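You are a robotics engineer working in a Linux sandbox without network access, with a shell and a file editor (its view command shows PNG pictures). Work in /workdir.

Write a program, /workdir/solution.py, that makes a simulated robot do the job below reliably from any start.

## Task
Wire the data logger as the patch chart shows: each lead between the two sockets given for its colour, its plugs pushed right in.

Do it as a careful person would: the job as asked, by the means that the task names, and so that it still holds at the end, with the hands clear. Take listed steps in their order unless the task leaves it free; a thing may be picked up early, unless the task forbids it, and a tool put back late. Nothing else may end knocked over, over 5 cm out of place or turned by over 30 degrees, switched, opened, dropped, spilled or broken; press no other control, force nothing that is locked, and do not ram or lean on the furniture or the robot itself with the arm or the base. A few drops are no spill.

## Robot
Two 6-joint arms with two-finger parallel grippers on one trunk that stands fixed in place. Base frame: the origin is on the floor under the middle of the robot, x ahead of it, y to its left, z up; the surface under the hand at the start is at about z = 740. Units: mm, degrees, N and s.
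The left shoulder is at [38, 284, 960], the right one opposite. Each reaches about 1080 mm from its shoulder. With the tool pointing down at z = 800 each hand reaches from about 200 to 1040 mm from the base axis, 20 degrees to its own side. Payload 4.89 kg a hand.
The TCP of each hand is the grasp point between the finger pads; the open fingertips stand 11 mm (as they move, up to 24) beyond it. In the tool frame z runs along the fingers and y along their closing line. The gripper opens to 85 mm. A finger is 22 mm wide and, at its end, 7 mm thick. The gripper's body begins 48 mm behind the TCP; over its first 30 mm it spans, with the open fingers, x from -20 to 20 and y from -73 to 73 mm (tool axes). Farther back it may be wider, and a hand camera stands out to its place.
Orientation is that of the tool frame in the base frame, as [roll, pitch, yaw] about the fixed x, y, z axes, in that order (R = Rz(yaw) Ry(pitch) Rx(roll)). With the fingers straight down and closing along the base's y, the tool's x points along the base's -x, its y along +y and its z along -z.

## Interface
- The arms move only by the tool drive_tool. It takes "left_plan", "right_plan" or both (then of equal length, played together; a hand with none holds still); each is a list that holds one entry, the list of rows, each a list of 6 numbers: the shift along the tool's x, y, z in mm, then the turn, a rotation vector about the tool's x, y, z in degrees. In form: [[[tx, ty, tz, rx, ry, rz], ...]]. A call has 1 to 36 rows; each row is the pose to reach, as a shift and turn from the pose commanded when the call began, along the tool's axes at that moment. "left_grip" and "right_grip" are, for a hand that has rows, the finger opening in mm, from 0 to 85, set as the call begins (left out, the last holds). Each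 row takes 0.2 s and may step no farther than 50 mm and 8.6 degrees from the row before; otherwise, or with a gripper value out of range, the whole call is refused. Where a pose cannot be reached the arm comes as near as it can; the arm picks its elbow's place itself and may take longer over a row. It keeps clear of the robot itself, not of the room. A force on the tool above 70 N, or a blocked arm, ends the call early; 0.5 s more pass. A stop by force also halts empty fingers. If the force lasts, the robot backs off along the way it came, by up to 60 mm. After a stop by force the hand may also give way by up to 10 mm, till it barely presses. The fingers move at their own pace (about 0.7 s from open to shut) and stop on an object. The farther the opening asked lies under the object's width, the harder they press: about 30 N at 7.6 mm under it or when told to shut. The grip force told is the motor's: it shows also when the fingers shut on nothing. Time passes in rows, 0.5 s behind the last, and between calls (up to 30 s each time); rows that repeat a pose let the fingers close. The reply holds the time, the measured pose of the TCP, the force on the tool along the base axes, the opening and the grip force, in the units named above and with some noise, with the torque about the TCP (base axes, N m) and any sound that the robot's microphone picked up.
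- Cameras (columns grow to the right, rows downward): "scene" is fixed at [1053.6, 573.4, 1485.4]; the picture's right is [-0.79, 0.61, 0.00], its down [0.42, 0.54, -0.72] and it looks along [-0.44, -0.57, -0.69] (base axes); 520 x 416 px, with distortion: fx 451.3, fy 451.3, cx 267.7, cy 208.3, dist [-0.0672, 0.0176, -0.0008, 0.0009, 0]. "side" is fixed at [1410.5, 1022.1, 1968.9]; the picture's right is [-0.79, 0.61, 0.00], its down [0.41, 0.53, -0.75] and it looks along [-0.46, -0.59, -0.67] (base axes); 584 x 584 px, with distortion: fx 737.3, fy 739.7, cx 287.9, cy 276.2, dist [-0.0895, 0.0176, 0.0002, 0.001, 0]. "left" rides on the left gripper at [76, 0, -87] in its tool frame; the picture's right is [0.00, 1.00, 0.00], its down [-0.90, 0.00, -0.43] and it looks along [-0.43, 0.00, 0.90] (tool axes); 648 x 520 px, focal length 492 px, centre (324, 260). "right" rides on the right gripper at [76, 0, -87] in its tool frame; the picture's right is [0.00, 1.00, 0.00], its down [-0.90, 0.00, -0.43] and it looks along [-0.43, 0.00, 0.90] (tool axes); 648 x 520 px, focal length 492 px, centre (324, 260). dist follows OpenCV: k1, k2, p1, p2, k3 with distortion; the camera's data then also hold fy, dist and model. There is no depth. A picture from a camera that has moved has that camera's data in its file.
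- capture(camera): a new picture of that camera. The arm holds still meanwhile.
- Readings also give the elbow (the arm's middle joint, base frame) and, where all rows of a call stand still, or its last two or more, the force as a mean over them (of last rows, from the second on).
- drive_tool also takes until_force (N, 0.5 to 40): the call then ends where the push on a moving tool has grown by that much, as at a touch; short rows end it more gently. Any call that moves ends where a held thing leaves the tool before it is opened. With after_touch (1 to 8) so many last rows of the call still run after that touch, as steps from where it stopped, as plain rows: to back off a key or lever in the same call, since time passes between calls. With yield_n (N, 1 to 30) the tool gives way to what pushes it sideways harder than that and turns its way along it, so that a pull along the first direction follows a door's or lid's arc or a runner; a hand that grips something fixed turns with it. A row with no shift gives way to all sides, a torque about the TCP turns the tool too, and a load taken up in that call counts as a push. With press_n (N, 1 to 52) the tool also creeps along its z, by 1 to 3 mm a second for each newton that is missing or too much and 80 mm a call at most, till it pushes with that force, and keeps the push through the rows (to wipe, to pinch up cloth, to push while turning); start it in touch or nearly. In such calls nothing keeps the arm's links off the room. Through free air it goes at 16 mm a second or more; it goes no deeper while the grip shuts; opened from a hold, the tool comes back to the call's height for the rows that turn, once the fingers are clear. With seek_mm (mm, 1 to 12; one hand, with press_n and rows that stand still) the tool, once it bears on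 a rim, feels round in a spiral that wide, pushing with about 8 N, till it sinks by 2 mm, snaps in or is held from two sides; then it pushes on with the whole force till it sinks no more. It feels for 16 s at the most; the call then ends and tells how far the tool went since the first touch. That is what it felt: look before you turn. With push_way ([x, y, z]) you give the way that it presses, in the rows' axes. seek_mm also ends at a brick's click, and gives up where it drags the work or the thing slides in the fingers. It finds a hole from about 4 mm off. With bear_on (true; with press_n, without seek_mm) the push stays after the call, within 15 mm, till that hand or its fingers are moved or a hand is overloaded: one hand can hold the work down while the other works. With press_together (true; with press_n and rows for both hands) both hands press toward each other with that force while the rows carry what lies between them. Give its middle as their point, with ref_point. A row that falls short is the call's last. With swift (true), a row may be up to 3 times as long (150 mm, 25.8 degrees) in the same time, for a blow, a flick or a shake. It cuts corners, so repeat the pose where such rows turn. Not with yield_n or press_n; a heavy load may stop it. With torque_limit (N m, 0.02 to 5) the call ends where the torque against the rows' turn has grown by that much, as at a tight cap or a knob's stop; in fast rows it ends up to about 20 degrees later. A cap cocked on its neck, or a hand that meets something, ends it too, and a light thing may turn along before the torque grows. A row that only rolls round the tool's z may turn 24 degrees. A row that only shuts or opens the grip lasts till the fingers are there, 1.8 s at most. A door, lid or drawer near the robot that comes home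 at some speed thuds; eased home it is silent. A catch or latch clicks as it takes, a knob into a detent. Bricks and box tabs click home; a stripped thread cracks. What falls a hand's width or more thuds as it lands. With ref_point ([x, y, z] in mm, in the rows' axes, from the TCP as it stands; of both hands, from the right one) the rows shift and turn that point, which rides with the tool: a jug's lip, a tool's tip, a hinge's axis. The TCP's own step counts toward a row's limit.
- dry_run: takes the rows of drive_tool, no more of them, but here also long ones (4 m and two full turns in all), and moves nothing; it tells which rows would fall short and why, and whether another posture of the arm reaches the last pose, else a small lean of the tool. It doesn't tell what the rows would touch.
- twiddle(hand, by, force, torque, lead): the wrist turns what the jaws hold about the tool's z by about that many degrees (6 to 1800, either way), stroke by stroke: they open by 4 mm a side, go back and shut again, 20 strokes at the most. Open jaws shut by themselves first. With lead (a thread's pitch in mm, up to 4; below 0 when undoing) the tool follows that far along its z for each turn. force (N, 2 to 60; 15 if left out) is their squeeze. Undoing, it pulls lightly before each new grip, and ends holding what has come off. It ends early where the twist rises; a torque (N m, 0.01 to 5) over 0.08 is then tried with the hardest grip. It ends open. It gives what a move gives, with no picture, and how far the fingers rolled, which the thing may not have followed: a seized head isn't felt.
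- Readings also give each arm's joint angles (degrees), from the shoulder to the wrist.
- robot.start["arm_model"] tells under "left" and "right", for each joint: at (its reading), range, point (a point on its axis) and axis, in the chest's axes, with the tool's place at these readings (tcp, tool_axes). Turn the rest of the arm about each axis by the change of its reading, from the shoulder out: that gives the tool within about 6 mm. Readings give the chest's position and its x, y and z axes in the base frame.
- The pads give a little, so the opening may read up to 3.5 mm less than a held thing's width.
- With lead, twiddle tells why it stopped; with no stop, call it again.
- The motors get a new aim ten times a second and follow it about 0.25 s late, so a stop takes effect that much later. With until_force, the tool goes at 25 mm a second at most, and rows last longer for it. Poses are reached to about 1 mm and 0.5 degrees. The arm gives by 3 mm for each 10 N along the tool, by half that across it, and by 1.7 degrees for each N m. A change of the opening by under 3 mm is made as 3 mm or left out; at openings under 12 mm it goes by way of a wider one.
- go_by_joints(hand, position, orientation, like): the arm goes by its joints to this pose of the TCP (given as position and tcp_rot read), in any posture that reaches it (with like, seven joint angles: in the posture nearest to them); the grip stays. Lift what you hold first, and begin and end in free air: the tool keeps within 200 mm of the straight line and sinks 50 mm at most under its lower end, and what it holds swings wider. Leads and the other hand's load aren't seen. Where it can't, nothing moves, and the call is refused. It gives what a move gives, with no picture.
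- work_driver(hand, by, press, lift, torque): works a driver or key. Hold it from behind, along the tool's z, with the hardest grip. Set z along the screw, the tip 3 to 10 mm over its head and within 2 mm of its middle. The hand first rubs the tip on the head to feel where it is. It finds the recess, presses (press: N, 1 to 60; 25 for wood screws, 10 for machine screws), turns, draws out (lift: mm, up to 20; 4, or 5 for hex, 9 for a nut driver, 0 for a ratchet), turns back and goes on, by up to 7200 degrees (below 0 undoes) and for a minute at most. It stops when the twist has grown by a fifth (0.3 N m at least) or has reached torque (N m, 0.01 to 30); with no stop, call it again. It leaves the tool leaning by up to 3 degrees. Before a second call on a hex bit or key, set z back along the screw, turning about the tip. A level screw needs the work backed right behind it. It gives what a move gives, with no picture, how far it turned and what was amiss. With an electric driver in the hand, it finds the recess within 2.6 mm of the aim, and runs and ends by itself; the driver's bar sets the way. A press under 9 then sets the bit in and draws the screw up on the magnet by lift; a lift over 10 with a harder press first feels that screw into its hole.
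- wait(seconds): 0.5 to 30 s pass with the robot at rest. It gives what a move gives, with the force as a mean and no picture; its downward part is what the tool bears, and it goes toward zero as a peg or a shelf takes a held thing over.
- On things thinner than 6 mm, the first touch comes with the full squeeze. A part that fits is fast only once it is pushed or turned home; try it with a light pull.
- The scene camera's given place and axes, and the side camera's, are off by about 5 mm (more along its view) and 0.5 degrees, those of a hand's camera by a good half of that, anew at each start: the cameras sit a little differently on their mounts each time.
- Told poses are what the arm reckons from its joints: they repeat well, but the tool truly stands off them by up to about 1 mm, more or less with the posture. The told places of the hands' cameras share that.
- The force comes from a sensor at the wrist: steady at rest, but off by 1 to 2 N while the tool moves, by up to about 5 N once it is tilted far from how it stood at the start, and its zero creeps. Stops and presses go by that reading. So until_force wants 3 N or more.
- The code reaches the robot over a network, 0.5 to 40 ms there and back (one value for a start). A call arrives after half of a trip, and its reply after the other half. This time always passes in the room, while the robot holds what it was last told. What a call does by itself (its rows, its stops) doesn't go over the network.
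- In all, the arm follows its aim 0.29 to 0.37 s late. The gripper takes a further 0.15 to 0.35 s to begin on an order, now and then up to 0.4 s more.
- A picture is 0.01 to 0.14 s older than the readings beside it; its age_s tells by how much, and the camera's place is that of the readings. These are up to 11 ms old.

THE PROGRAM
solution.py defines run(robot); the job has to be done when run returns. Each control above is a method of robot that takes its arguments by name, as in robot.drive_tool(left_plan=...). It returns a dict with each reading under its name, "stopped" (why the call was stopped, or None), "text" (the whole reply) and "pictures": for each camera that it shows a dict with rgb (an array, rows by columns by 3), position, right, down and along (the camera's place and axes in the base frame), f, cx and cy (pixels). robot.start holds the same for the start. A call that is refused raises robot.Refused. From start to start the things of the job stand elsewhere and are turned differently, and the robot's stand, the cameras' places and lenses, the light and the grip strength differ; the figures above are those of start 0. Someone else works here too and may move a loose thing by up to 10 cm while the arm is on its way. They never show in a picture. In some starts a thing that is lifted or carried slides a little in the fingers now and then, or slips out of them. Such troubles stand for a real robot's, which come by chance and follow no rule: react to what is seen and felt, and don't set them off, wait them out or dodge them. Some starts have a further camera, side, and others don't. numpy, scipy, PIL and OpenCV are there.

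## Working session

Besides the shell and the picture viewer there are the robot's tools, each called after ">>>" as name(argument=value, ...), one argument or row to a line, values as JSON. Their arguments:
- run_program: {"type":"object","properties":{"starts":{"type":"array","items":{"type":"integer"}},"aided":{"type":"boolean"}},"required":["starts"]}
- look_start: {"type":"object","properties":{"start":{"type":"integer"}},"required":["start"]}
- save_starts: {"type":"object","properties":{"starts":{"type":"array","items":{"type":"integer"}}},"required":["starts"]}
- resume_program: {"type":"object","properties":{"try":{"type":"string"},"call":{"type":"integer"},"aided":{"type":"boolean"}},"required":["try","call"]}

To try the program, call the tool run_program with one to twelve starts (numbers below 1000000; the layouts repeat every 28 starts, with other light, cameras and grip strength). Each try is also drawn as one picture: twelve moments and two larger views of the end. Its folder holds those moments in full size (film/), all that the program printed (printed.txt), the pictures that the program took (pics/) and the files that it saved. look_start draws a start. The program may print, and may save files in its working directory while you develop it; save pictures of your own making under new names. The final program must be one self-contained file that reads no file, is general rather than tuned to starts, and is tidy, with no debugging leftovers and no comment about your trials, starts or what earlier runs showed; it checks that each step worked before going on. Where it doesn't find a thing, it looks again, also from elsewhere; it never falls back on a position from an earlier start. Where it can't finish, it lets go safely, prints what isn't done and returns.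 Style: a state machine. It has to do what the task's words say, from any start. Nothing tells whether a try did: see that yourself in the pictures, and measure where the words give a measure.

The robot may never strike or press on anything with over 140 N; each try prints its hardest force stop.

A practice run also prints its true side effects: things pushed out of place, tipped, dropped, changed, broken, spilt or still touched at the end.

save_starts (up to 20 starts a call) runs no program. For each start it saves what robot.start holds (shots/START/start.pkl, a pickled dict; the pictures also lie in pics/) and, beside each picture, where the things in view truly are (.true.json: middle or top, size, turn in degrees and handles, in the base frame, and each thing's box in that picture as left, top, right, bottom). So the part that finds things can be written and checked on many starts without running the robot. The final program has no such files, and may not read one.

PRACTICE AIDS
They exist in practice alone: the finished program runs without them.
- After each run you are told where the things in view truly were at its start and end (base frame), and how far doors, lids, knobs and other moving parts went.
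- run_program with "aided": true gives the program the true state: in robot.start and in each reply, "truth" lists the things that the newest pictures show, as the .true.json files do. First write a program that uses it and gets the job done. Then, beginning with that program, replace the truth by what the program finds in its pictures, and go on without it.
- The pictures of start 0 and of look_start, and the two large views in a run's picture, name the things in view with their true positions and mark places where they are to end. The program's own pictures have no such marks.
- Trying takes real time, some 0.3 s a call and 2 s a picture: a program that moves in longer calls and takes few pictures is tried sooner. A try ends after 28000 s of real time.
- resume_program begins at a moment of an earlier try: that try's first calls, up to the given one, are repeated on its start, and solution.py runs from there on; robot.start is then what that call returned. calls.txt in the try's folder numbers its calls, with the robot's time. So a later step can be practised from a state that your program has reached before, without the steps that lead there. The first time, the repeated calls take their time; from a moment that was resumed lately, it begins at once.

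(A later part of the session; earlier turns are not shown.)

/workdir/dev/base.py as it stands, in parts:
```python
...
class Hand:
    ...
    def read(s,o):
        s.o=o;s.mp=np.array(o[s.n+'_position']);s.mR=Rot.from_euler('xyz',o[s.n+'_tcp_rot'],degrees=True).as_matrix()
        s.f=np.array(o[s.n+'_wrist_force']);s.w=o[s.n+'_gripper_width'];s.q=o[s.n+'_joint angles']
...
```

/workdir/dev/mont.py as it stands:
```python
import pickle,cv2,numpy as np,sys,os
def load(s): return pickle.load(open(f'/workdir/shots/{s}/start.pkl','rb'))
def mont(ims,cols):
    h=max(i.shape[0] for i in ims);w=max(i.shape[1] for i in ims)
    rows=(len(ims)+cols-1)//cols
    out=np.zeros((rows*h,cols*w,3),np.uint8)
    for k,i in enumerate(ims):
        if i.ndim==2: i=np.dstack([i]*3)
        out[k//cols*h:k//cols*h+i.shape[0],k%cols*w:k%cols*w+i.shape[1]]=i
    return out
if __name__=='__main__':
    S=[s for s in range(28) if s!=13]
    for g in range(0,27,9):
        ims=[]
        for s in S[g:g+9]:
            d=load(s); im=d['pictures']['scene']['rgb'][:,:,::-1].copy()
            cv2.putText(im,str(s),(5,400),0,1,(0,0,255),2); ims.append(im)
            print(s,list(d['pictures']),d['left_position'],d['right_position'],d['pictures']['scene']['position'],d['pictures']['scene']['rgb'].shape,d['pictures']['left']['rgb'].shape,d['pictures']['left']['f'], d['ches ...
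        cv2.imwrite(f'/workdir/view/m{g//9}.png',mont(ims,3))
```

View /workdir/view/a.png

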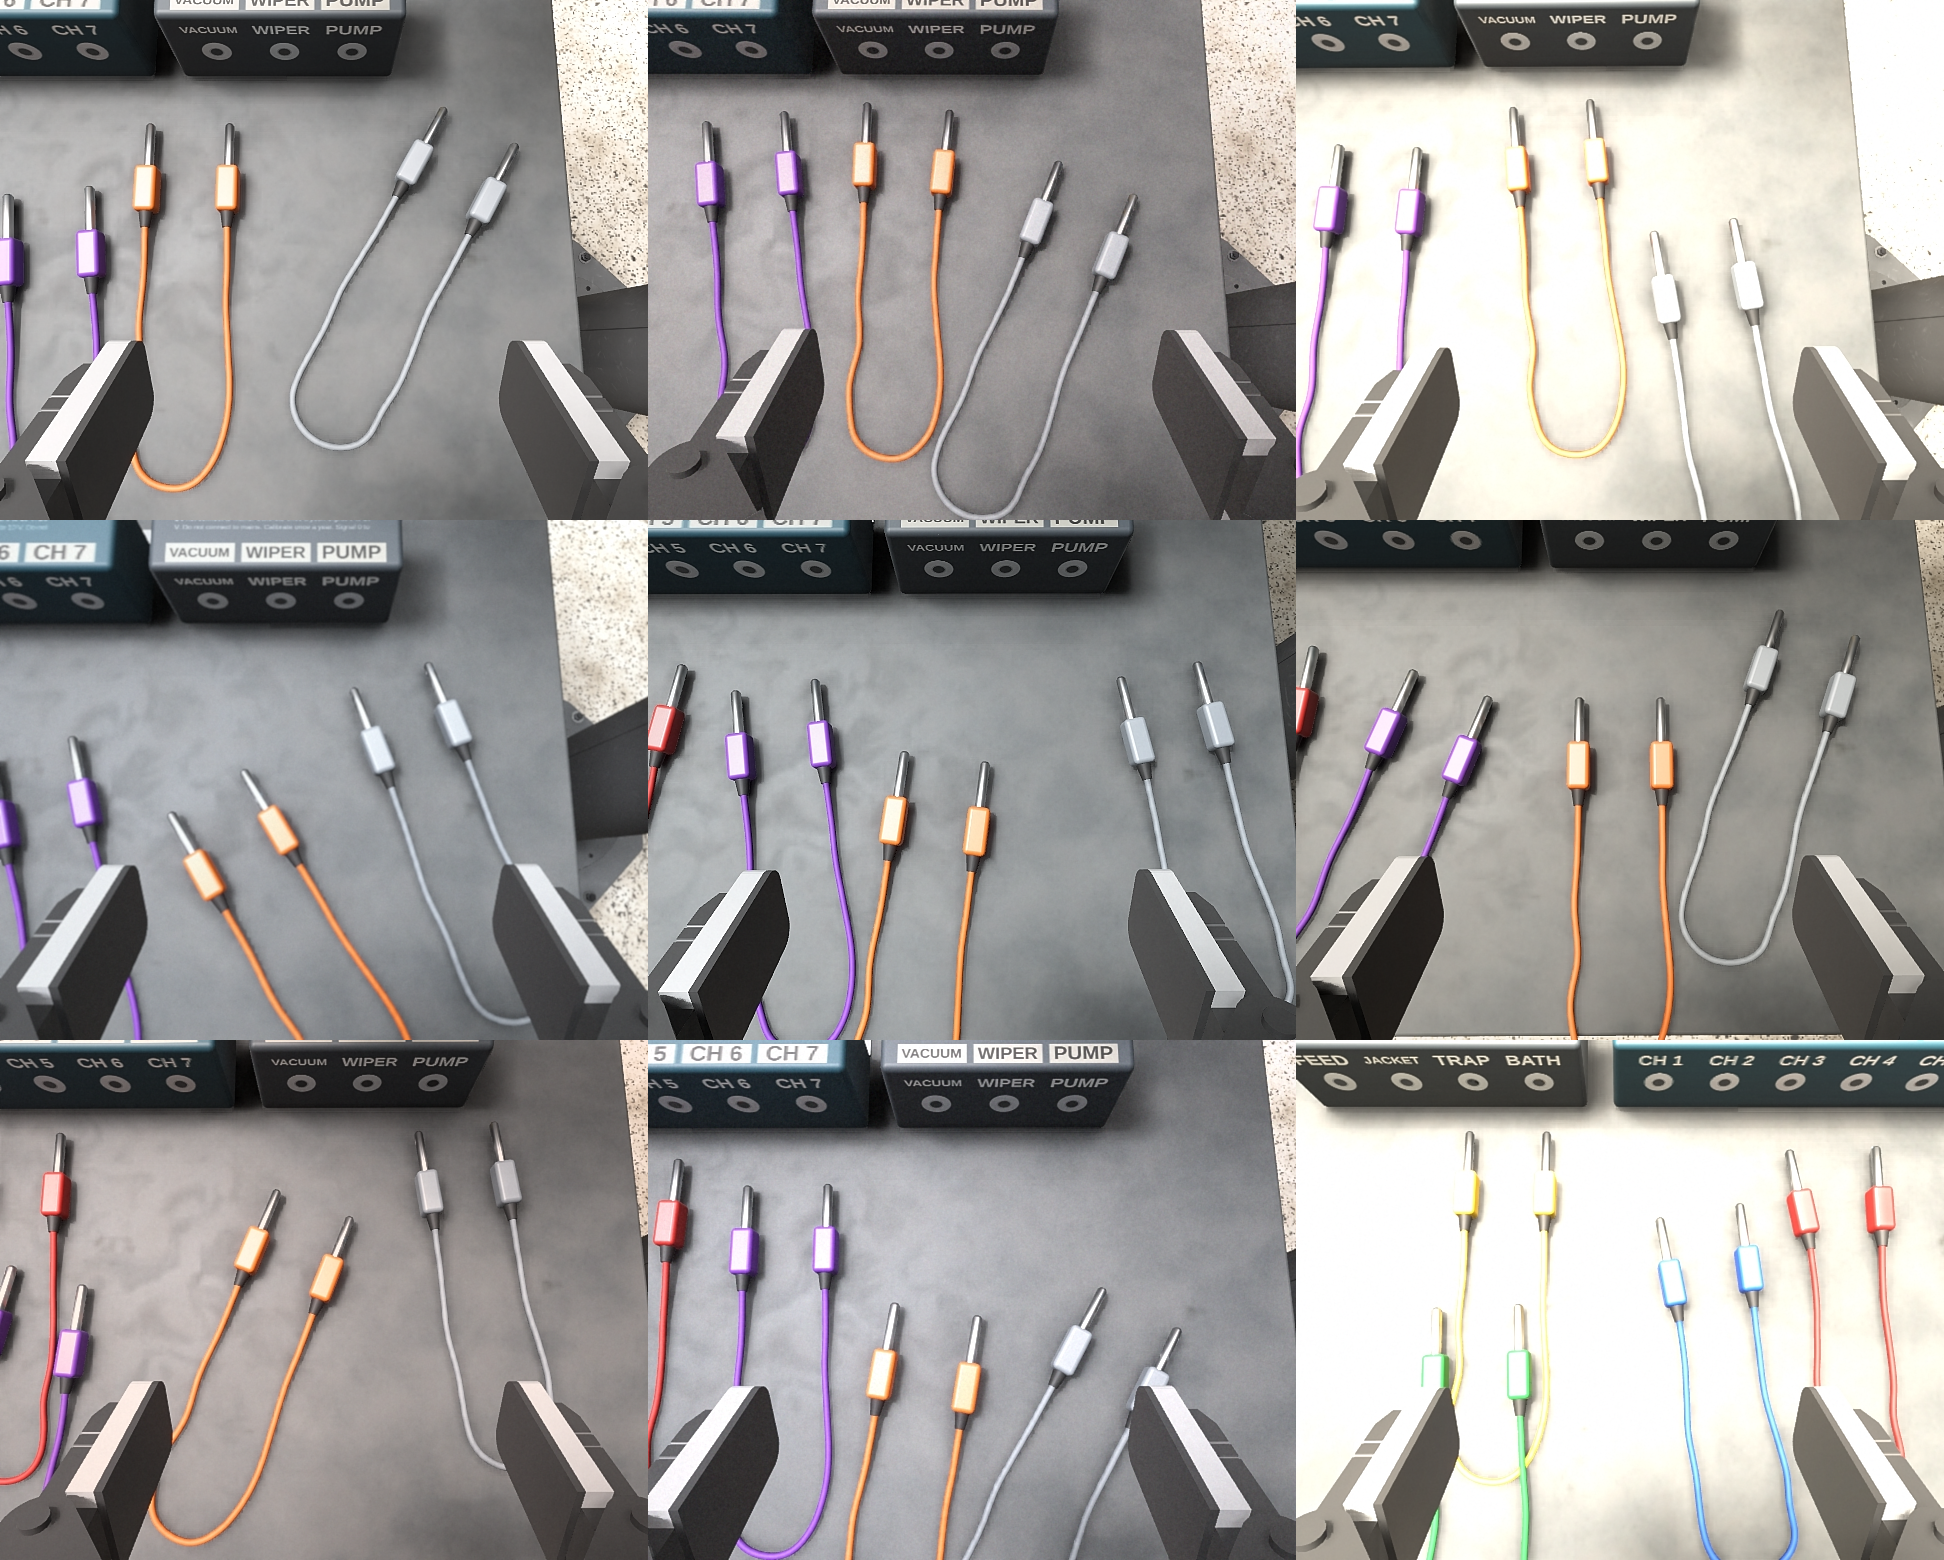

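```bash
cd /workdir; mkdir -p src; cat > src/a_head.py <<'E'
"""Wires the data logger as its patch chart shows.

A hand camera finds the row of sockets and reads the chart by comparing its words with the labels on the boxes.
Then plug after plug is looked for, gripped, measured in the hand, pushed home and checked.
Lengths are in mm, angles in degrees, forces in N; vectors are in the base frame unless their name says otherwise.
"""
import itertools
from dataclasses import dataclass

import cv2
import numpy as np
from scipy.optimize import least_squares, linear_sum_assignment
from scipy.spatial.transform import Rotation

UP = np.array([0.0, 0.0, 1.0])
BENCH_Z = 740.0

# The boxes: sockets from left to right as one faces them, and which of them are the logger's channels.
SOCKET_STEPS = np.cumsum([0, 42, 42, 42, 76, 42, 42, 42, 42, 42, 42, 76, 42, 42], dtype=float)
CHANNELS = range(4, 11)
SOURCES = (0, 1, 2, 3, 11, 12, 13)
SOCKET_HEIGHT, BOX_HEIGHT, BOX_DEPTH, BOX_END = 32.0, 64.0, 50.0, 34.0
RING_RADIUS, HOLE_RADIUS = 9.0, 3.5

# A plug, along its axis from the front of its body: the pin ahead, the square body and the dark boot behind.
PIN, PIN_RADIUS = 30.0, 3.15
BODY, BODY_HALF, BODY_ROUND = 29.0, 7.0, 2.0
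BOOT_END, BOOT_RADII = 40.0, (4.7, 2.9)
CORD_RADIUS = 2.0
HUES = {"red": 0, "orange": 24, "yellow": 52, "green": 135, "blue": 218, "purple": 274}
COLOURS = (*HUES, "grey")


# ---------------------------------------------------------------- geometry

def unit(vector):
    vector = np.asarray(vector, float)
    return vector / np.maximum(np.linalg.norm(vector, axis=-1, keepdims=True), 1e-9)


def length(vector):
    return float(np.linalg.norm(vector))


def turn(axis, degrees):
    return Rotation.from_rotvec(unit(axis) * degrees, degrees=True).as_matrix()


def angle_between(first, second):
    """The angle between two orientations."""
    return float(np.degrees(Rotation.from_matrix(first.T @ second).magnitude()))


def heading(vector):
    return float(np.degrees(np.arctan2(vector[1], vector[0])))


def wrap(degrees):
    return (degrees + 180.0) % 360.0 - 180.0


def level_axes(forward):
    """Columns: the given direction, its left and its up."""
    forward = unit(forward)
    left = unit(np.cross(UP, forward))
    return np.stack([forward, left, np.cross(forward, left)], axis=-1)


def tool_axes(forward, pitch, roll=0.0):
    """Fingers down and closing across `forward`, camera ahead; then pitched forward and rolled about `forward`."""
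    axes = level_axes(forward)
    return axes @ turn([1, 0, 0], roll) @ turn([0, 1, 0], -pitch) @ np.diag([1.0, -1.0, -1.0])


E
cat > src/b_view.py <<'E'
# ---------------------------------------------------------------- pictures

class View:
    """A hand camera's picture. `mount` corrects the told place: a shift and a turn in the camera's own axes."""

    def __init__(self, picture, mount=np.zeros(6)):
        self.rgb = np.asarray(picture["rgb"], np.float32)
        self.focus, self.centre = picture["f"], np.array([picture["cx"], picture["cy"]]) - 0.5
        self.told_position = np.asarray(picture["position"], float)
        self.told_axes = Rotation.from_matrix(
            np.column_stack([picture["right"], picture["down"], picture["along"]])).as_matrix()
        self.remount(mount)

    def remount(self, mount):
        self.position = self.told_position + self.told_axes @ mount[:3]
        self.axes = self.told_axes @ Rotation.from_rotvec(mount[3:], degrees=True).as_matrix()

    def project(self, points):
        local = (points - self.position) @ self.axes
        return self.centre + self.focus * local[..., :2] / np.maximum(local[..., 2:], 1.0)

    def shows(self, points, margin=2):
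        pixels = self.project(points)
        return np.all((pixels >= margin) & (pixels < np.array(self.rgb.shape[1::-1]) - 1 - margin), axis=-1)

    def rays(self, pixels):
        flat = (np.asarray(pixels, float) - self.centre) / self.focus
        return np.concatenate([flat, np.ones_like(flat[..., :1])], axis=-1) @ self.axes.T

    def on_level(self, pixels, z):
        rays = self.rays(pixels)
        return self.position + rays * (z - self.position[2]) / np.minimum(rays[..., 2:], -1e-3)

    def sample(self, image, points):
        """The image's values at points in space."""
        return sample(image, self.project(points))


def sample(image, pixels):
    flat = pixels.reshape(-1, 2).astype(np.float32)
    count = len(flat)
    flat = np.resize(flat, (-(-count // 1024), 1024, 2))
    values = cv2.remap(image, flat, None, cv2.INTER_LINEAR, borderMode=cv2.BORDER_REPLICATE)
    return values.reshape(-1, *image.shape[2:])[:count].reshape(*pixels.shape[:-1], *image.shape[2:])


def grid(origin, across, down, columns, rows):
    """Points of a plane, as an array of rows by columns."""
    return origin + np.multiply.outer(rows, down)[:, None] + np.multiply.outer(columns, across)[None]


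def peak_shift(before, peak, after):
    """Where a parabola through three values has its top, from the middle one."""
    return np.clip(0.5 * (before - after) / np.minimum(before - 2 * peak + after, -1e-9), -1, 1)


E
cat > src/c_row.py <<'E'
# ---------------------------------------------------------------- the row of sockets

@dataclass
class Row:
    """The first socket's middle, and the heading of the way into the sockets."""
    first: np.ndarray
    yaw: float

    @property
    def inward(self):
        return np.array([np.cos(np.radians(self.yaw)), np.sin(np.radians(self.yaw)), 0.0])

    @property
    def rightward(self):
        return np.cross(self.inward, UP)

    @property
    def sockets(self):
        return self.first + np.outer(SOCKET_STEPS, self.rightward)

    @property
    def bench(self):
        return self.first[2] - SOCKET_HEIGHT

    def point(self, along, out, height):
        """A place given along the row, out from its front and over the bench."""
        return self.first + along * self.rightward - out * self.inward + (height - SOCKET_HEIGHT) * UP

    def along(self, points):
        return (points - self.first) @ self.rightward

    def out(self, points):
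        return (self.first - points) @ self.inward


def ring_spots(view):
    """Pixels at the middle of light ovals with a dark hole."""
    grey = cv2.GaussianBlur(view.rgb.mean(axis=2), (0, 0), 0.6)
    spots = []
    for level in np.geomspace(30, 220, 16):
        outlines, tree = cv2.findContours((grey > level).astype(np.uint8), cv2.RETR_CCOMP, cv2.CHAIN_APPROX_NONE)
        for outline, (_, _, child, _) in zip(outlines, tree[0] if outlines else []):
            if child < 0 or tree[0][child][0] >= 0 or not 16 < len(outline) < 300:
                continue
            middle, (short, long), _ = cv2.fitEllipse(outline)
            area, hole = cv2.contourArea(outline), outlines[child][:, 0]
            if (abs(area / (np.pi * short * long / 4 + 1) - 1) < 0.08 and long < 2.5 * short
                    and cv2.contourArea(hole) < 0.45 * area and length(hole.mean(axis=0) - middle) < 0.12 * long
                    and all(length(spot - middle) > 4 for spot in spots)):
                spots.append(np.array(middle))
    return np.reshape(spots, (-1, 2))


def find_row(view):
    """The row that explains most rings in a picture, or None where too few fit."""
    spots = view.on_level(ring_spots(view), BENCH_Z + SOCKET_HEIGHT)
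    best, most = None, 8
    for first, second in itertools.permutations(spots, 2):
        span = length(second - first)
        if (second - first) @ view.axes[:, 0] < 0 or not 110 < span < 140:
            continue
        for start in SOCKET_STEPS:
            places = first + np.outer(SOCKET_STEPS - start, second - first) / 126.0
            gaps = np.linalg.norm(places[:, None] - spots, axis=2)
            found = gaps.min(axis=1) < 6
            if found.sum() > most:
                best, most = (SOCKET_STEPS[found], spots[gaps.argmin(axis=1)[found]]), found.sum()
    if best is None:
        return None
    way, first = np.polyfit(*best, 1)
    return Row(view.position + (first - view.position) / length(way), heading(np.cross(UP, way)))


def measure_rings(view, row, reach=6.0):
    """For each socket whose ring shows within `reach` of where the row has it: the pixel of its middle."""
    step, half = 0.25, RING_RADIUS + 2
    radii = np.hypot(*np.meshgrid(*[np.arange(-half, half + step / 2, step)] * 2))
    pattern = cv2.GaussianBlur(((radii < RING_RADIUS) & (radii > HOLE_RADIUS)).astype(np.float32), (0, 0), 2)
    offsets = np.arange(-half - reach, half + reach + step / 2, step)
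    grey, found = view.rgb.mean(axis=2), {}
    for index, socket in enumerate(row.sockets):
        facing = unit(socket - view.position) @ row.inward
        if facing < 0.2 or not view.shows(grid(socket, row.rightward, UP, [-half, half], [-half, half])).all():
            continue
        patch = view.sample(grey, grid(socket, row.rightward, -UP, offsets, offsets))
        fit = cv2.matchTemplate(patch, pattern, cv2.TM_CCOEFF_NORMED)
        down, across = np.unravel_index(fit.argmax(), fit.shape)
        if fit.max() > 0.8 and 0 < min(down, across) and max(down, across) < len(fit) - 1:
            shift = np.array([across + peak_shift(*fit[down, across - 1:across + 2]),
                              down + peak_shift(*fit[down - 1:down + 2, across])]) * step - reach
            found[index] = view.project(socket + shift[0] * row.rightward - shift[1] * UP)
    return found


def fit_row(sightings, row, mount, free_row=True):
    """Fits the row and the camera's mount to the rings seen in several pictures; each may be a little misplaced."""
    def unpack(values):
        return (Row(values[:3], values[3]) if free_row else row), values[4:10], values[10:].reshape(-1, 6)

    def misfit(values):
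        trial, trial_mount, slips = unpack(values)
        errors = [trial_mount / [3, 3, 4, 0.5, 0.5, 0.5], (slips / [0.4, 0.4, 0.4, 0.05, 0.05, 0.05]).ravel()]
        for (view, rings), slip in zip(sightings, slips):
            view.remount(trial_mount + slip)
            errors.append((view.project(trial.sockets[list(rings)]) - list(rings.values())).ravel() / 0.25)
        return np.concatenate(errors)

    start = np.concatenate([row.first, [row.yaw], mount, np.zeros(6 * len(sightings))])
    row, mount, _ = unpack(least_squares(misfit, start, loss="soft_l1", f_scale=2.0, max_nfev=30).x)
    for view, _ in sightings:
        view.remount(mount)
    return row, mount


E
cat > dev/lib.py <<'E'
import glob,pickle,time,json,sys
sys.path.insert(0,'/workdir/dev')
from mont import mont,load
for _f in sorted(glob.glob('/workdir/src/*.py')): exec(compile(open(_f).read(),_f,'exec'))
np.set_printoptions(precision=2,suppress=True,linewidth=200)
def bgr(v): return np.clip(v.rgb[:,:,::-1],0,255).astype(np.uint8).copy()
def truth(s): return [t for t in json.load(open(f'/workdir/shots/{s}/pics/000_scene.true.json'))['things'] if 'plug' in t['name']]
E
cat > dev/t_row.py <<'E'
from lib import *
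out={}
for s in (4,7,20,26,8,1,17,22):
    P=pickle.load(open(f'/workdir/runs/006_start{s}/pics.pkl','rb'));V=[View(p) for p in P]
    t=time.time();row=find_row(V[0]);t1=time.time()-t
    print(s,len(ring_spots(V[0])),row,'%.2f'%t1)
    mount=np.zeros(6);S=[]
    t=time.time()
    for v in V:
        v.remount(mount);r=measure_rings(v,row,9)
        if r:S.append((v,r));row,mount=fit_row(S,row,mount)
    print('  ',row,mount,[len(r) for v,r in S],'%.2f'%(time.time()-t))
    print('  ',np.array([np.abs(v.project(row.sockets[list(r)])-list(r.values())).max() for v,r in S]))
    out[s]=(row.first,row.yaw,mount)
pickle.dump(out,open('/workdir/dev/cal006.pkl','wb'))
E
cd dev; python3 t_row.py
```

```text
4 14 Row(first=array([1026.42, -185.96,  773.64]), yaw=-90.20792426259267) 0.08
   Row(first=array([1027.42, -188.21,  772.39]), yaw=np.float64(-90.14080380045692)) [ 0.03  0.75  2.9   0.1  -0.08  0.02] [14, 9, 9, 8, 6, 4, 8, 8] 1.10
   [0.35 1.08 0.97 0.86 1.3  1.89 0.84 0.8 ]
7 14 Row(first=array([1021.77, -192.61,  772.68]), yaw=-90.29986749786244) 0.07
   Row(first=array([1023.83, -187.63,  772.05]), yaw=np.float64(-90.12465716379512)) [ 0.02  1.64 -3.27 -0.11 -0.16 -0.07] [14, 10, 9, 8, 6, 5, 8, 8] 0.98
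   [0.33 1.24 1.03 0.64 1.32 1.72 0.73 1.16]
20 15 Row(first=array([1028.23, -185.18,  767.72]), yaw=-89.87281835717228) 0.05
   Row(first=array([1026.05, -188.22,  771.49]), yaw=np.float64(-90.15255102754566)) [ 0.24 -1.88 -1.12  0.14  0.11  0.22] [14, 11, 9, 8, 6, 5, 8, 8] 1.17
   [0.39 1.03 1.25 0.65 0.93 2.02 0.69 1.12]
26 14 Row(first=array([1030.58,  -32.12,  771.71]), yaw=-89.79710276807201) 0.04
   Row(first=array([1028.8 ,  -38.29,  772.08]), yaw=np.float64(-90.15343864962097)) [-0.05 -0.08  2.78  0.24  0.13  0.23] [14, 8, 9, 8, 6, 4, 8, 7] 1.24
   [0.75 1.35 1.28 0.61 1.18 2.05 1.09 0.49]
8 14 Row(first=array([980.96,  16.29, 771.96]), yaw=-89.6014593374448) 0.05
   Row(first=array([982.23,  12.85, 772.46]), yaw=np.float64(-90.05315563811976)) [ 0.01 -2.07  0.56 -0.07 -0.1   0.33] [14, 10, 8, 8, 7, 6, 7, 7] 1.12
   [0.76 0.85 1.1  0.48 1.34 1.55 0.52 1.  ]
1 14 Row(first=array([979.63, -83.98, 774.93]), yaw=-89.91017747517941) 0.05
   Row(first=array([977.86, -88.14, 771.81]), yaw=np.float64(-90.17094309780013)) [0.08 1.95 4.1  0.12 0.14 0.2 ] [14, 10, 8, 8, 7, 6, 7, 7] 1.12
   [0.4  0.69 0.81 0.39 1.38 1.38 0.67 1.22]
17 14 Row(first=array([976.04, -93.39, 770.3 ]), yaw=-90.22092541799977) 0.05
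   Row(first=array([974.41, -88.5 , 772.04]), yaw=np.float64(-90.18099515170606)) [ 0.29 -1.4  -4.92 -0.23  0.11  0.02] [14, 11, 8, 9, 8, 6, 7, 7] 1.26
   [0.53 0.43 0.91 0.81 1.37 1.07 0.72 0.89]
22 14 Row(first=array([981.97, -81.46, 771.9 ]), yaw=-89.88630222087751) 0.05
   Row(first=array([982.22, -88.32, 772.34]), yaw=np.float64(-90.17255844273882)) [-0.01  0.09  3.96  0.33 -0.01  0.19] [14, 10, 8, 8, 7, 5, 7, 7] 1.02
   [0.34 0.68 0.49 0.88 1.17 1.49 0.75 1.01]
```

```bash
cd /workdir; ls; ls src dev runs; cat src/a_head.py src/b_view.py src/c_row.py
```

```text
dev
pics
runs
shots
solution.py
src
start0
view
dev:
base.py
cal006.pkl
cam.py
ex1.py
ex2.py
ex3.py
ex4.py
kin.py
lib.py
mont.py
t_row.py
tr.py

runs:
003_start0
004_start0
005_start0
006_start1
006_start17
006_start20
006_start22
006_start26
006_start4
006_start7
006_start8
007_start0

src:
a_head.py
b_view.py
c_row.py
"""Wires the data logger as its patch chart shows.

A hand camera finds the row of sockets and reads the chart by comparing its words with the labels on the boxes.
Then plug after plug is looked for, gripped, measured in the hand, pushed home and checked.
Lengths are in mm, angles in degrees, forces in N; vectors are in the base frame unless their name says otherwise.
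"""
import itertools
from dataclasses import dataclass

import cv2
import numpy as np
from scipy.optimize import least_squares, linear_sum_assignment
from scipy.spatial.transform import Rotation

UP = np.array([0.0, 0.0, 1.0])
BENCH_Z = 740.0

# The boxes: sockets from left to right as one faces them, and which of them are the logger's channels.
SOCKET_STEPS = np.cumsum([0, 42, 42, 42, 76, 42, 42, 42, 42, 42, 42, 76, 42, 42], dtype=float)
CHANNELS = range(4, 11)
SOURCES = (0, 1, 2, 3, 11, 12, 13)
SOCKET_HEIGHT, BOX_HEIGHT, BOX_DEPTH, BOX_END = 32.0, 64.0, 50.0, 34.0
RING_RADIUS, HOLE_RADIUS = 9.0, 3.5

# A plug, along its axis from the front of its body: the pin ahead, the square body and the dark boot behind.
PIN, PIN_RADIUS = 30.0, 3.15
BODY, BODY_HALF, BODY_ROUND = 29.0, 7.0, 2.0
BOOT_END, BOOT_RADII = 40.0, (4.7, 2.9)
CORD_RADIUS = 2.0
HUES = {"red": 0, "orange": 24, "yellow": 52, "green": 135, "blue": 218, "purple": 274}
COLOURS = (*HUES, "grey")


# ---------------------------------------------------------------- geometry

def unit(vector):
    vector = np.asarray(vector, float)
    return vector / np.maximum(np.linalg.norm(vector, axis=-1, keepdims=True), 1e-9)


def length(vector):
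    return float(np.linalg.norm(vector))


def turn(axis, degrees):
    return Rotation.from_rotvec(unit(axis) * degrees, degrees=True).as_matrix()


def angle_between(first, second):
    """The angle between two orientations."""
    return float(np.degrees(Rotation.from_matrix(first.T @ second).magnitude()))


def heading(vector):
    return float(np.degrees(np.arctan2(vector[1], vector[0])))


def wrap(degrees):
    return (degrees + 180.0) % 360.0 - 180.0


def level_axes(forward):
    """Columns: the given direction, its left and its up."""
    forward = unit(forward)
    left = unit(np.cross(UP, forward))
    return np.stack([forward, left, np.cross(forward, left)], axis=-1)


def tool_axes(forward, pitch, roll=0.0):
    """Fingers down and closing across `forward`, camera ahead; then pitched forward and rolled about `forward`."""
    axes = level_axes(forward)
    return axes @ turn([1, 0, 0], roll) @ turn([0, 1, 0], -pitch) @ np.diag([1.0, -1.0, -1.0])


# ---------------------------------------------------------------- pictures

class View:
    """A hand camera's picture. `mount` corrects the told place: a shift and a turn in the camera's own axes."""

    def __init__(self, picture, mount=np.zeros(6)):
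        self.rgb = np.asarray(picture["rgb"], np.float32)
        self.focus, self.centre = picture["f"], np.array([picture["cx"], picture["cy"]]) - 0.5
        self.told_position = np.asarray(picture["position"], float)
        self.told_axes = Rotation.from_matrix(
            np.column_stack([picture["right"], picture["down"], picture["along"]])).as_matrix()
        self.remount(mount)

    def remount(self, mount):
        self.position = self.told_position + self.told_axes @ mount[:3]
        self.axes = self.told_axes @ Rotation.from_rotvec(mount[3:], degrees=True).as_matrix()

    def project(self, points):
        local = (points - self.position) @ self.axes
        return self.centre + self.focus * local[..., :2] / np.maximum(local[..., 2:], 1.0)

    def shows(self, points, margin=2):
        pixels = self.project(points)
        return np.all((pixels >= margin) & (pixels < np.array(self.rgb.shape[1::-1]) - 1 - margin), axis=-1)

    def rays(self, pixels):
        flat = (np.asarray(pixels, float) - self.centre) / self.focus
        return np.concatenate([flat, np.ones_like(flat[..., :1])], axis=-1) @ self.axes.T

    def on_level(self, pixels, z):
        rays = self.rays(pixels)
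        return self.position + rays * (z - self.position[2]) / np.minimum(rays[..., 2:], -1e-3)

    def sample(self, image, points):
        """The image's values at points in space."""
        return sample(image, self.project(points))


def sample(image, pixels):
    flat = pixels.reshape(-1, 2).astype(np.float32)
    count = len(flat)
    flat = np.resize(flat, (-(-count // 1024), 1024, 2))
    values = cv2.remap(image, flat, None, cv2.INTER_LINEAR, borderMode=cv2.BORDER_REPLICATE)
    return values.reshape(-1, *image.shape[2:])[:count].reshape(*pixels.shape[:-1], *image.shape[2:])


def grid(origin, across, down, columns, rows):
    """Points of a plane, as an array of rows by columns."""
    return origin + np.multiply.outer(rows, down)[:, None] + np.multiply.outer(columns, across)[None]


def peak_shift(before, peak, after):
    """Where a parabola through three values has its top, from the middle one."""
    return np.clip(0.5 * (before - after) / np.minimum(before - 2 * peak + after, -1e-9), -1, 1)


# ---------------------------------------------------------------- the row of sockets

@dataclass
class Row:
    """The first socket's middle, and the heading of the way into the sockets."""
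    first: np.ndarray
    yaw: float

    @property
    def inward(self):
        return np.array([np.cos(np.radians(self.yaw)), np.sin(np.radians(self.yaw)), 0.0])

    @property
    def rightward(self):
        return np.cross(self.inward, UP)

    @property
    def sockets(self):
        return self.first + np.outer(SOCKET_STEPS, self.rightward)

    @property
    def bench(self):
        return self.first[2] - SOCKET_HEIGHT

    def point(self, along, out, height):
        """A place given along the row, out from its front and over the bench."""
        return self.first + along * self.rightward - out * self.inward + (height - SOCKET_HEIGHT) * UP

    def along(self, points):
        return (points - self.first) @ self.rightward

    def out(self, points):
        return (self.first - points) @ self.inward


def ring_spots(view):
    """Pixels at the middle of light ovals with a dark hole."""
    grey = cv2.GaussianBlur(view.rgb.mean(axis=2), (0, 0), 0.6)
    spots = []
    for level in np.geomspace(30, 220, 16):
        outlines, tree = cv2.findContours((grey > level).astype(np.uint8), cv2.RETR_CCOMP, cv2.CHAIN_APPROX_NONE)
        for outline, (_, _, child, _) in zip(outlines, tree[0] if outlines else []):
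            if child < 0 or tree[0][child][0] >= 0 or not 16 < len(outline) < 300:
                continue
            middle, (short, long), _ = cv2.fitEllipse(outline)
            area, hole = cv2.contourArea(outline), outlines[child][:, 0]
            if (abs(area / (np.pi * short * long / 4 + 1) - 1) < 0.08 and long < 2.5 * short
                    and cv2.contourArea(hole) < 0.45 * area and length(hole.mean(axis=0) - middle) < 0.12 * long
                    and all(length(spot - middle) > 4 for spot in spots)):
                spots.append(np.array(middle))
    return np.reshape(spots, (-1, 2))


def find_row(view):
    """The row that explains most rings in a picture, or None where too few fit."""
    spots = view.on_level(ring_spots(view), BENCH_Z + SOCKET_HEIGHT)
    best, most = None, 8
    for first, second in itertools.permutations(spots, 2):
        span = length(second - first)
        if (second - first) @ view.axes[:, 0] < 0 or not 110 < span < 140:
            continue
        for start in SOCKET_STEPS:
            places = first + np.outer(SOCKET_STEPS - start, second - first) / 126.0
            gaps = np.linalg.norm(places[:, None] - spots, axis=2)
            found = gaps.min(axis=1) < 6
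            if found.sum() > most:
                best, most = (SOCKET_STEPS[found], spots[gaps.argmin(axis=1)[found]]), found.sum()
    if best is None:
        return None
    way, first = np.polyfit(*best, 1)
    return Row(view.position + (first - view.position) / length(way), heading(np.cross(UP, way)))


def measure_rings(view, row, reach=6.0):
    """For each socket whose ring shows within `reach` of where the row has it: the pixel of its middle."""
    step, half = 0.25, RING_RADIUS + 2
    radii = np.hypot(*np.meshgrid(*[np.arange(-half, half + step / 2, step)] * 2))
    pattern = cv2.GaussianBlur(((radii < RING_RADIUS) & (radii > HOLE_RADIUS)).astype(np.float32), (0, 0), 2)
    offsets = np.arange(-half - reach, half + reach + step / 2, step)
    grey, found = view.rgb.mean(axis=2), {}
    for index, socket in enumerate(row.sockets):
        facing = unit(socket - view.position) @ row.inward
        if facing < 0.2 or not view.shows(grid(socket, row.rightward, UP, [-half, half], [-half, half])).all():
            continue
        patch = view.sample(grey, grid(socket, row.rightward, -UP, offsets, offsets))
        fit = cv2.matchTemplate(patch, pattern, cv2.TM_CCOEFF_NORMED)
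        down, across = np.unravel_index(fit.argmax(), fit.shape)
        if fit.max() > 0.8 and 0 < min(down, across) and max(down, across) < len(fit) - 1:
            shift = np.array([across + peak_shift(*fit[down, across - 1:across + 2]),
                              down + peak_shift(*fit[down - 1:down + 2, across])]) * step - reach
            found[index] = view.project(socket + shift[0] * row.rightward - shift[1] * UP)
    return found


def fit_row(sightings, row, mount, free_row=True):
    """Fits the row and the camera's mount to the rings seen in several pictures; each may be a little misplaced."""
    def unpack(values):
        return (Row(values[:3], values[3]) if free_row else row), values[4:10], values[10:].reshape(-1, 6)

    def misfit(values):
        trial, trial_mount, slips = unpack(values)
        errors = [trial_mount / [3, 3, 4, 0.5, 0.5, 0.5], (slips / [0.4, 0.4, 0.4, 0.05, 0.05, 0.05]).ravel()]
        for (view, rings), slip in zip(sightings, slips):
            view.remount(trial_mount + slip)
            errors.append((view.project(trial.sockets[list(rings)]) - list(rings.values())).ravel() / 0.25)
        return np.concatenate(errors)

    start = np.concatenate([row.first, [row.yaw], mount, np.zeros(6 * len(sightings))])
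    row, mount, _ = unpack(least_squares(misfit, start, loss="soft_l1", f_scale=2.0, max_nfev=30).x)
    for view, _ in sightings:
        view.remount(mount)
    return row, mount
```

```bash
cd /workdir; cat dev/base.py dev/kin.py dev/lib.py dev/t_row.py dev/mont.py; cat dev/ex4.py
```

```text
import numpy as np, cv2, pickle, time
from scipy.spatial.transform import Rotation as Rot

def unit(v):
    v=np.asarray(v,float); return v/np.linalg.norm(v)
def rotm(axis,deg): return Rot.from_rotvec(unit(axis)*np.radians(deg)).as_matrix()
def frame(z,x):
    z=unit(z); x=np.asarray(x,float); x=unit(x-z*(x@z)); return np.column_stack([x,np.cross(z,x),z])
class Hand:
    def __init__(s,robot,name):
        s.r=robot;s.n=name;s.read(robot.start);s.p=s.mp.copy();s.R=s.mR.copy()
    def read(s,o):
        s.o=o;s.mp=np.array(o[s.n+'_position']);s.mR=Rot.from_euler('xyz',o[s.n+'_tcp_rot'],degrees=True).as_matrix()
        s.f=np.array(o[s.n+'_wrist_force']);s.w=o[s.n+'_gripper_width'];s.q=o[s.n+'_joint angles']
    def go(s,p,R=None,grip=None,step=45,turn=8,hold=1,**kw):
        p=np.asarray(p,float);R=s.R if R is None else R
        while True:
            d=s.R.T@(p-s.p);rv=Rot.from_matrix(s.R.T@R).as_rotvec(degrees=True)
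            n=int(max(1,np.ceil(np.linalg.norm(d)/step),np.ceil(np.linalg.norm(rv)/turn)))
            m=min(n,36-hold)
            rows=[list(np.r_[d,rv]*(i+1)/n) for i in range(m)]; rows+=[rows[-1]]*hold
            a={s.n+'_plan':[rows]}
            if grip is not None:a[s.n+'_grip']=grip
            o=s.r.drive_tool(**a,**kw);s.read(o)
            s.p=s.p+s.R@(d*m/n);s.R=s.R@Rot.from_rotvec(rv*m/n,degrees=True).as_matrix()
            err=np.linalg.norm(s.mp-s.p)
            print(s.n,'t',o['time'],'cmd',s.p.round(1),'at',s.mp,'err %.1f'%err,'rot %.1f'%np.degrees(Rot.from_matrix(s.R.T@s.mR).magnitude()),'f',s.f,'w',s.w,o[s.n+'_gripper_force'],(o['stopped'] or '')[:70],{k:v for k,v in o.items() if k not in s.r.start and 'allow' not in k})
            if o['stopped'] or err>25:
                pass
                s.p=s.mp.copy();s.R=s.mR.copy();return o
            if m==n:return o
    def cap(s):
        o=s.r.capture(camera=s.n);s.truth=o.get('truth');return o['pictures'][s.n]
def tool(axis,pitch,roll=0):
    axis=unit(axis); up=unit(np.array([0,0,1.])-axis*axis[2]); up=rotm(axis,roll)@up
    a=np.radians(pitch)
    return frame(axis*np.sin(a)-up*np.cos(a),axis*np.cos(a)+up*np.sin(a))
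import numpy as np
from scipy.spatial.transform import Rotation as Rot
A2,A3,D4,D5,D6=425.,392.2,133.3,99.7,242.
def posture(side,p,R,flip=1):
    """side +1 left, -1 right. returns points shoulder, elbow, wrist1, wrist2, W and spare reach"""
    S=np.array([60,420.*side,960]);z=R[:,2];W=p-D6*z
    d=(W-S)[:2];r=np.hypot(*d)
    ang=np.arctan2(d[1],d[0])+side*np.arcsin(min(1,D4/r))
    e=np.array([np.cos(ang),np.sin(ang),0]);n=np.array([-e[1],e[0],0])
    u=np.cross(z,n);u=flip*u/np.linalg.norm(u)
    w2=W-D5*u;w1=w2+side*D4*n
    v=w1-S;L=np.linalg.norm(v)
    spare=A2+A3-L
    c=np.clip((A2**2+L*L-A3**2)/(2*A2*L),-1,1);el=np.arctan2(v[2],v@e)+np.arccos(c)
    E=S+A2*(np.cos(el)*e+[0,0,np.sin(el)])
    return dict(S=S,E=E,w1=w1,w2=w2,W=W,spare=spare,n=n,q1=np.degrees(ang),q6=np.degrees(np.arccos(np.clip(-side*z@n,-1,1))))
import glob,pickle,time,json,sys
sys.path.insert(0,'/workdir/dev')
from mont import mont,load
for _f in sorted(glob.glob('/workdir/src/*.py')): exec(compile(open(_f).read(),_f,'exec'))
np.set_printoptions(precision=2,suppress=True,linewidth=200)
def bgr(v): return np.clip(v.rgb[:,:,::-1],0,255).astype(np.uint8).copy()
def truth(s): return [t for t in json.load(open(f'/workdir/shots/{s}/pics/000_scene.true.json'))['things'] if 'plug' in t['name']]
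from lib import *
out={}
for s in (4,7,20,26,8,1,17,22):
    P=pickle.load(open(f'/workdir/runs/006_start{s}/pics.pkl','rb'));V=[View(p) for p in P]
    t=time.time();row=find_row(V[0]);t1=time.time()-t
    print(s,len(ring_spots(V[0])),row,'%.2f'%t1)
    mount=np.zeros(6);S=[]
    t=time.time()
    for v in V:
        v.remount(mount);r=measure_rings(v,row,9)
        if r:S.append((v,r));row,mount=fit_row(S,row,mount)
    print('  ',row,mount,[len(r) for v,r in S],'%.2f'%(time.time()-t))
    print('  ',np.array([np.abs(v.project(row.sockets[list(r)])-list(r.values())).max() for v,r in S]))
    out[s]=(row.first,row.yaw,mount)
pickle.dump(out,open('/workdir/dev/cal006.pkl','wb'))
import pickle,cv2,numpy as np,sys,os
def load(s): return pickle.load(open(f'/workdir/shots/{s}/start.pkl','rb'))
def mont(ims,cols):
    h=max(i.shape[0] for i in ims);w=max(i.shape[1] for i in ims)
    rows=(len(ims)+cols-1)//cols
    out=np.zeros((rows*h,cols*w,3),np.uint8)
    for k,i in enumerate(ims):
        if i.ndim==2: i=np.dstack([i]*3)
        out[k//cols*h:k//cols*h+i.shape[0],k%cols*w:k%cols*w+i.shape[1]]=i
    return out
if __name__=='__main__':
    S=[s for s in range(28) if s!=13]
    for g in range(0,27,9):
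        ims=[]
        for s in S[g:g+9]:
            d=load(s); im=d['pictures']['scene']['rgb'][:,:,::-1].copy()
            cv2.putText(im,str(s),(5,400),0,1,(0,0,255),2); ims.append(im)
            print(s,list(d['pictures']),d['left_position'],d['right_position'],d['pictures']['scene']['position'],d['pictures']['scene']['rgb'].shape,d['pictures']['left']['rgb'].shape,d['pictures']['left']['f'], d['chest position'])
        cv2.imwrite(f'/workdir/view/m{g//9}.png',mont(ims,3))
np.set_printoptions(suppress=True)
def plugs(L,col):
    return [(t['centre'],t['yaw'],t['tilt']) for t in L.truth if t['name']==col+' plug']
def run(robot):
    L=Hand(robot,'left');pics=[];A=30
    T=[t for t in robot.start['truth'] if t['name']=='red plug']
    def pick(c,yaw,A,dyaw=0,roll=0,grip=28):
        ax=np.array([-np.sin(np.radians(yaw)),np.cos(np.radians(yaw)),0]);R=tool(rotm([0,0,1],dyaw)@ax,A,roll)
        front=np.array(c)+5*ax
        corner=front-ax*23
        p=corner-R@[-11,0,23.5]
        low=min((R@[-11,s*(grip/2+7),23.5])[2] for s in (-1,1))
        p[2]=741.2-low
        L.go(p+[0,0,60],R,grip=grip);L.go(p,step=15);pics.append(L.cap())
        L.go(p,grip=0,hold=5);pics.append(L.cap())
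        loc=R.T@(front-L.mp)
        L.go(p+[0,0,50],step=20);pics.append(L.cap())
        return loc
    loc=pick([665,-9,747],166,A);print(plugs(L,'red'))
    ax=np.array([0,-1,0]);R=tool(ax,A);sock=np.array([734,-89,772.]);home=sock-R@loc
    L.go(home-ax*45+[0,0,25],R,step=25)
    for off in [(0,0),(2,0),(2.7,0),(3.5,0),(0,2),(0,2.7),(0,3.5),(0,-2),(0,-2.7),(0,-3.5),(-2.7,0)]:
        o=np.array([off[0],0,off[1]]);L.go(home-ax*35+o,R,step=15,hold=2)
        print('OFF',off);L.go(home-ax*18+o,step=3,until_force=10);print('   depth',(L.mp-home)@ax+30)
        L.go(L.mp-ax*(6+max(0,(L.mp-home)@ax+30)),step=5)
    o=np.array([3,0,3]);L.go(home-ax*32+o,R,step=15,hold=2)
    print('SEEK')
    r=robot.drive_tool(left_plan=[[[0]*6]*2],press_n=15,seek_mm=6,push_way=list(R.T@ax));print(r['text']);L.read(r);L.p=L.mp.copy();L.R=L.mR.copy()
    print('   depth',(L.mp-home)@ax+30);pics.append(L.cap());print(plugs(L,'red'))
    L.go(L.mp-ax*(10+max(0,(L.mp-home)@ax+30)),step=5);pics.append(L.cap());print(plugs(L,'red'))
    print('TILT')
    R2=rotm([1,0,0],6)@R;tip=loc+R.T@ax*30;p0=sock-R2@tip
    L.go(p0-ax*5,R2,step=10);L.go(p0+ax*42,step=3,until_force=30);print('   depth',(L.mp-p0)@ax);pics.append(L.cap());print(plugs(L,'red'))
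    for k in range(4):
        L.go(L.p+ax*(11 if k==0 else 3),step=3,hold=2);print('   depth',(L.mp-p0)@ax)
    pics.append(L.cap());print(plugs(L,'red'))
    L.go(L.mp);L.go(L.p,grip=28,hold=4);L.go(L.p+[0,10,50],step=20);pics.append(L.cap());print(plugs(L,'red'))
    print('ROLLED')
    loc=pick([974,39,747],-178,30,0,22,26);print(plugs(L,'green'))
    L.go(L.p-[0,0,50],step=20);L.go(L.p,grip=26,hold=4);L.go(L.p+[0,0,50]);pics.append(L.cap());print(plugs(L,'green'))
    print('YAWED')
    loc=pick([879,77,747],165,40,30,0,34);print(plugs(L,'yellow'))
    pickle.dump(pics,open('pics.pkl','wb'))
```

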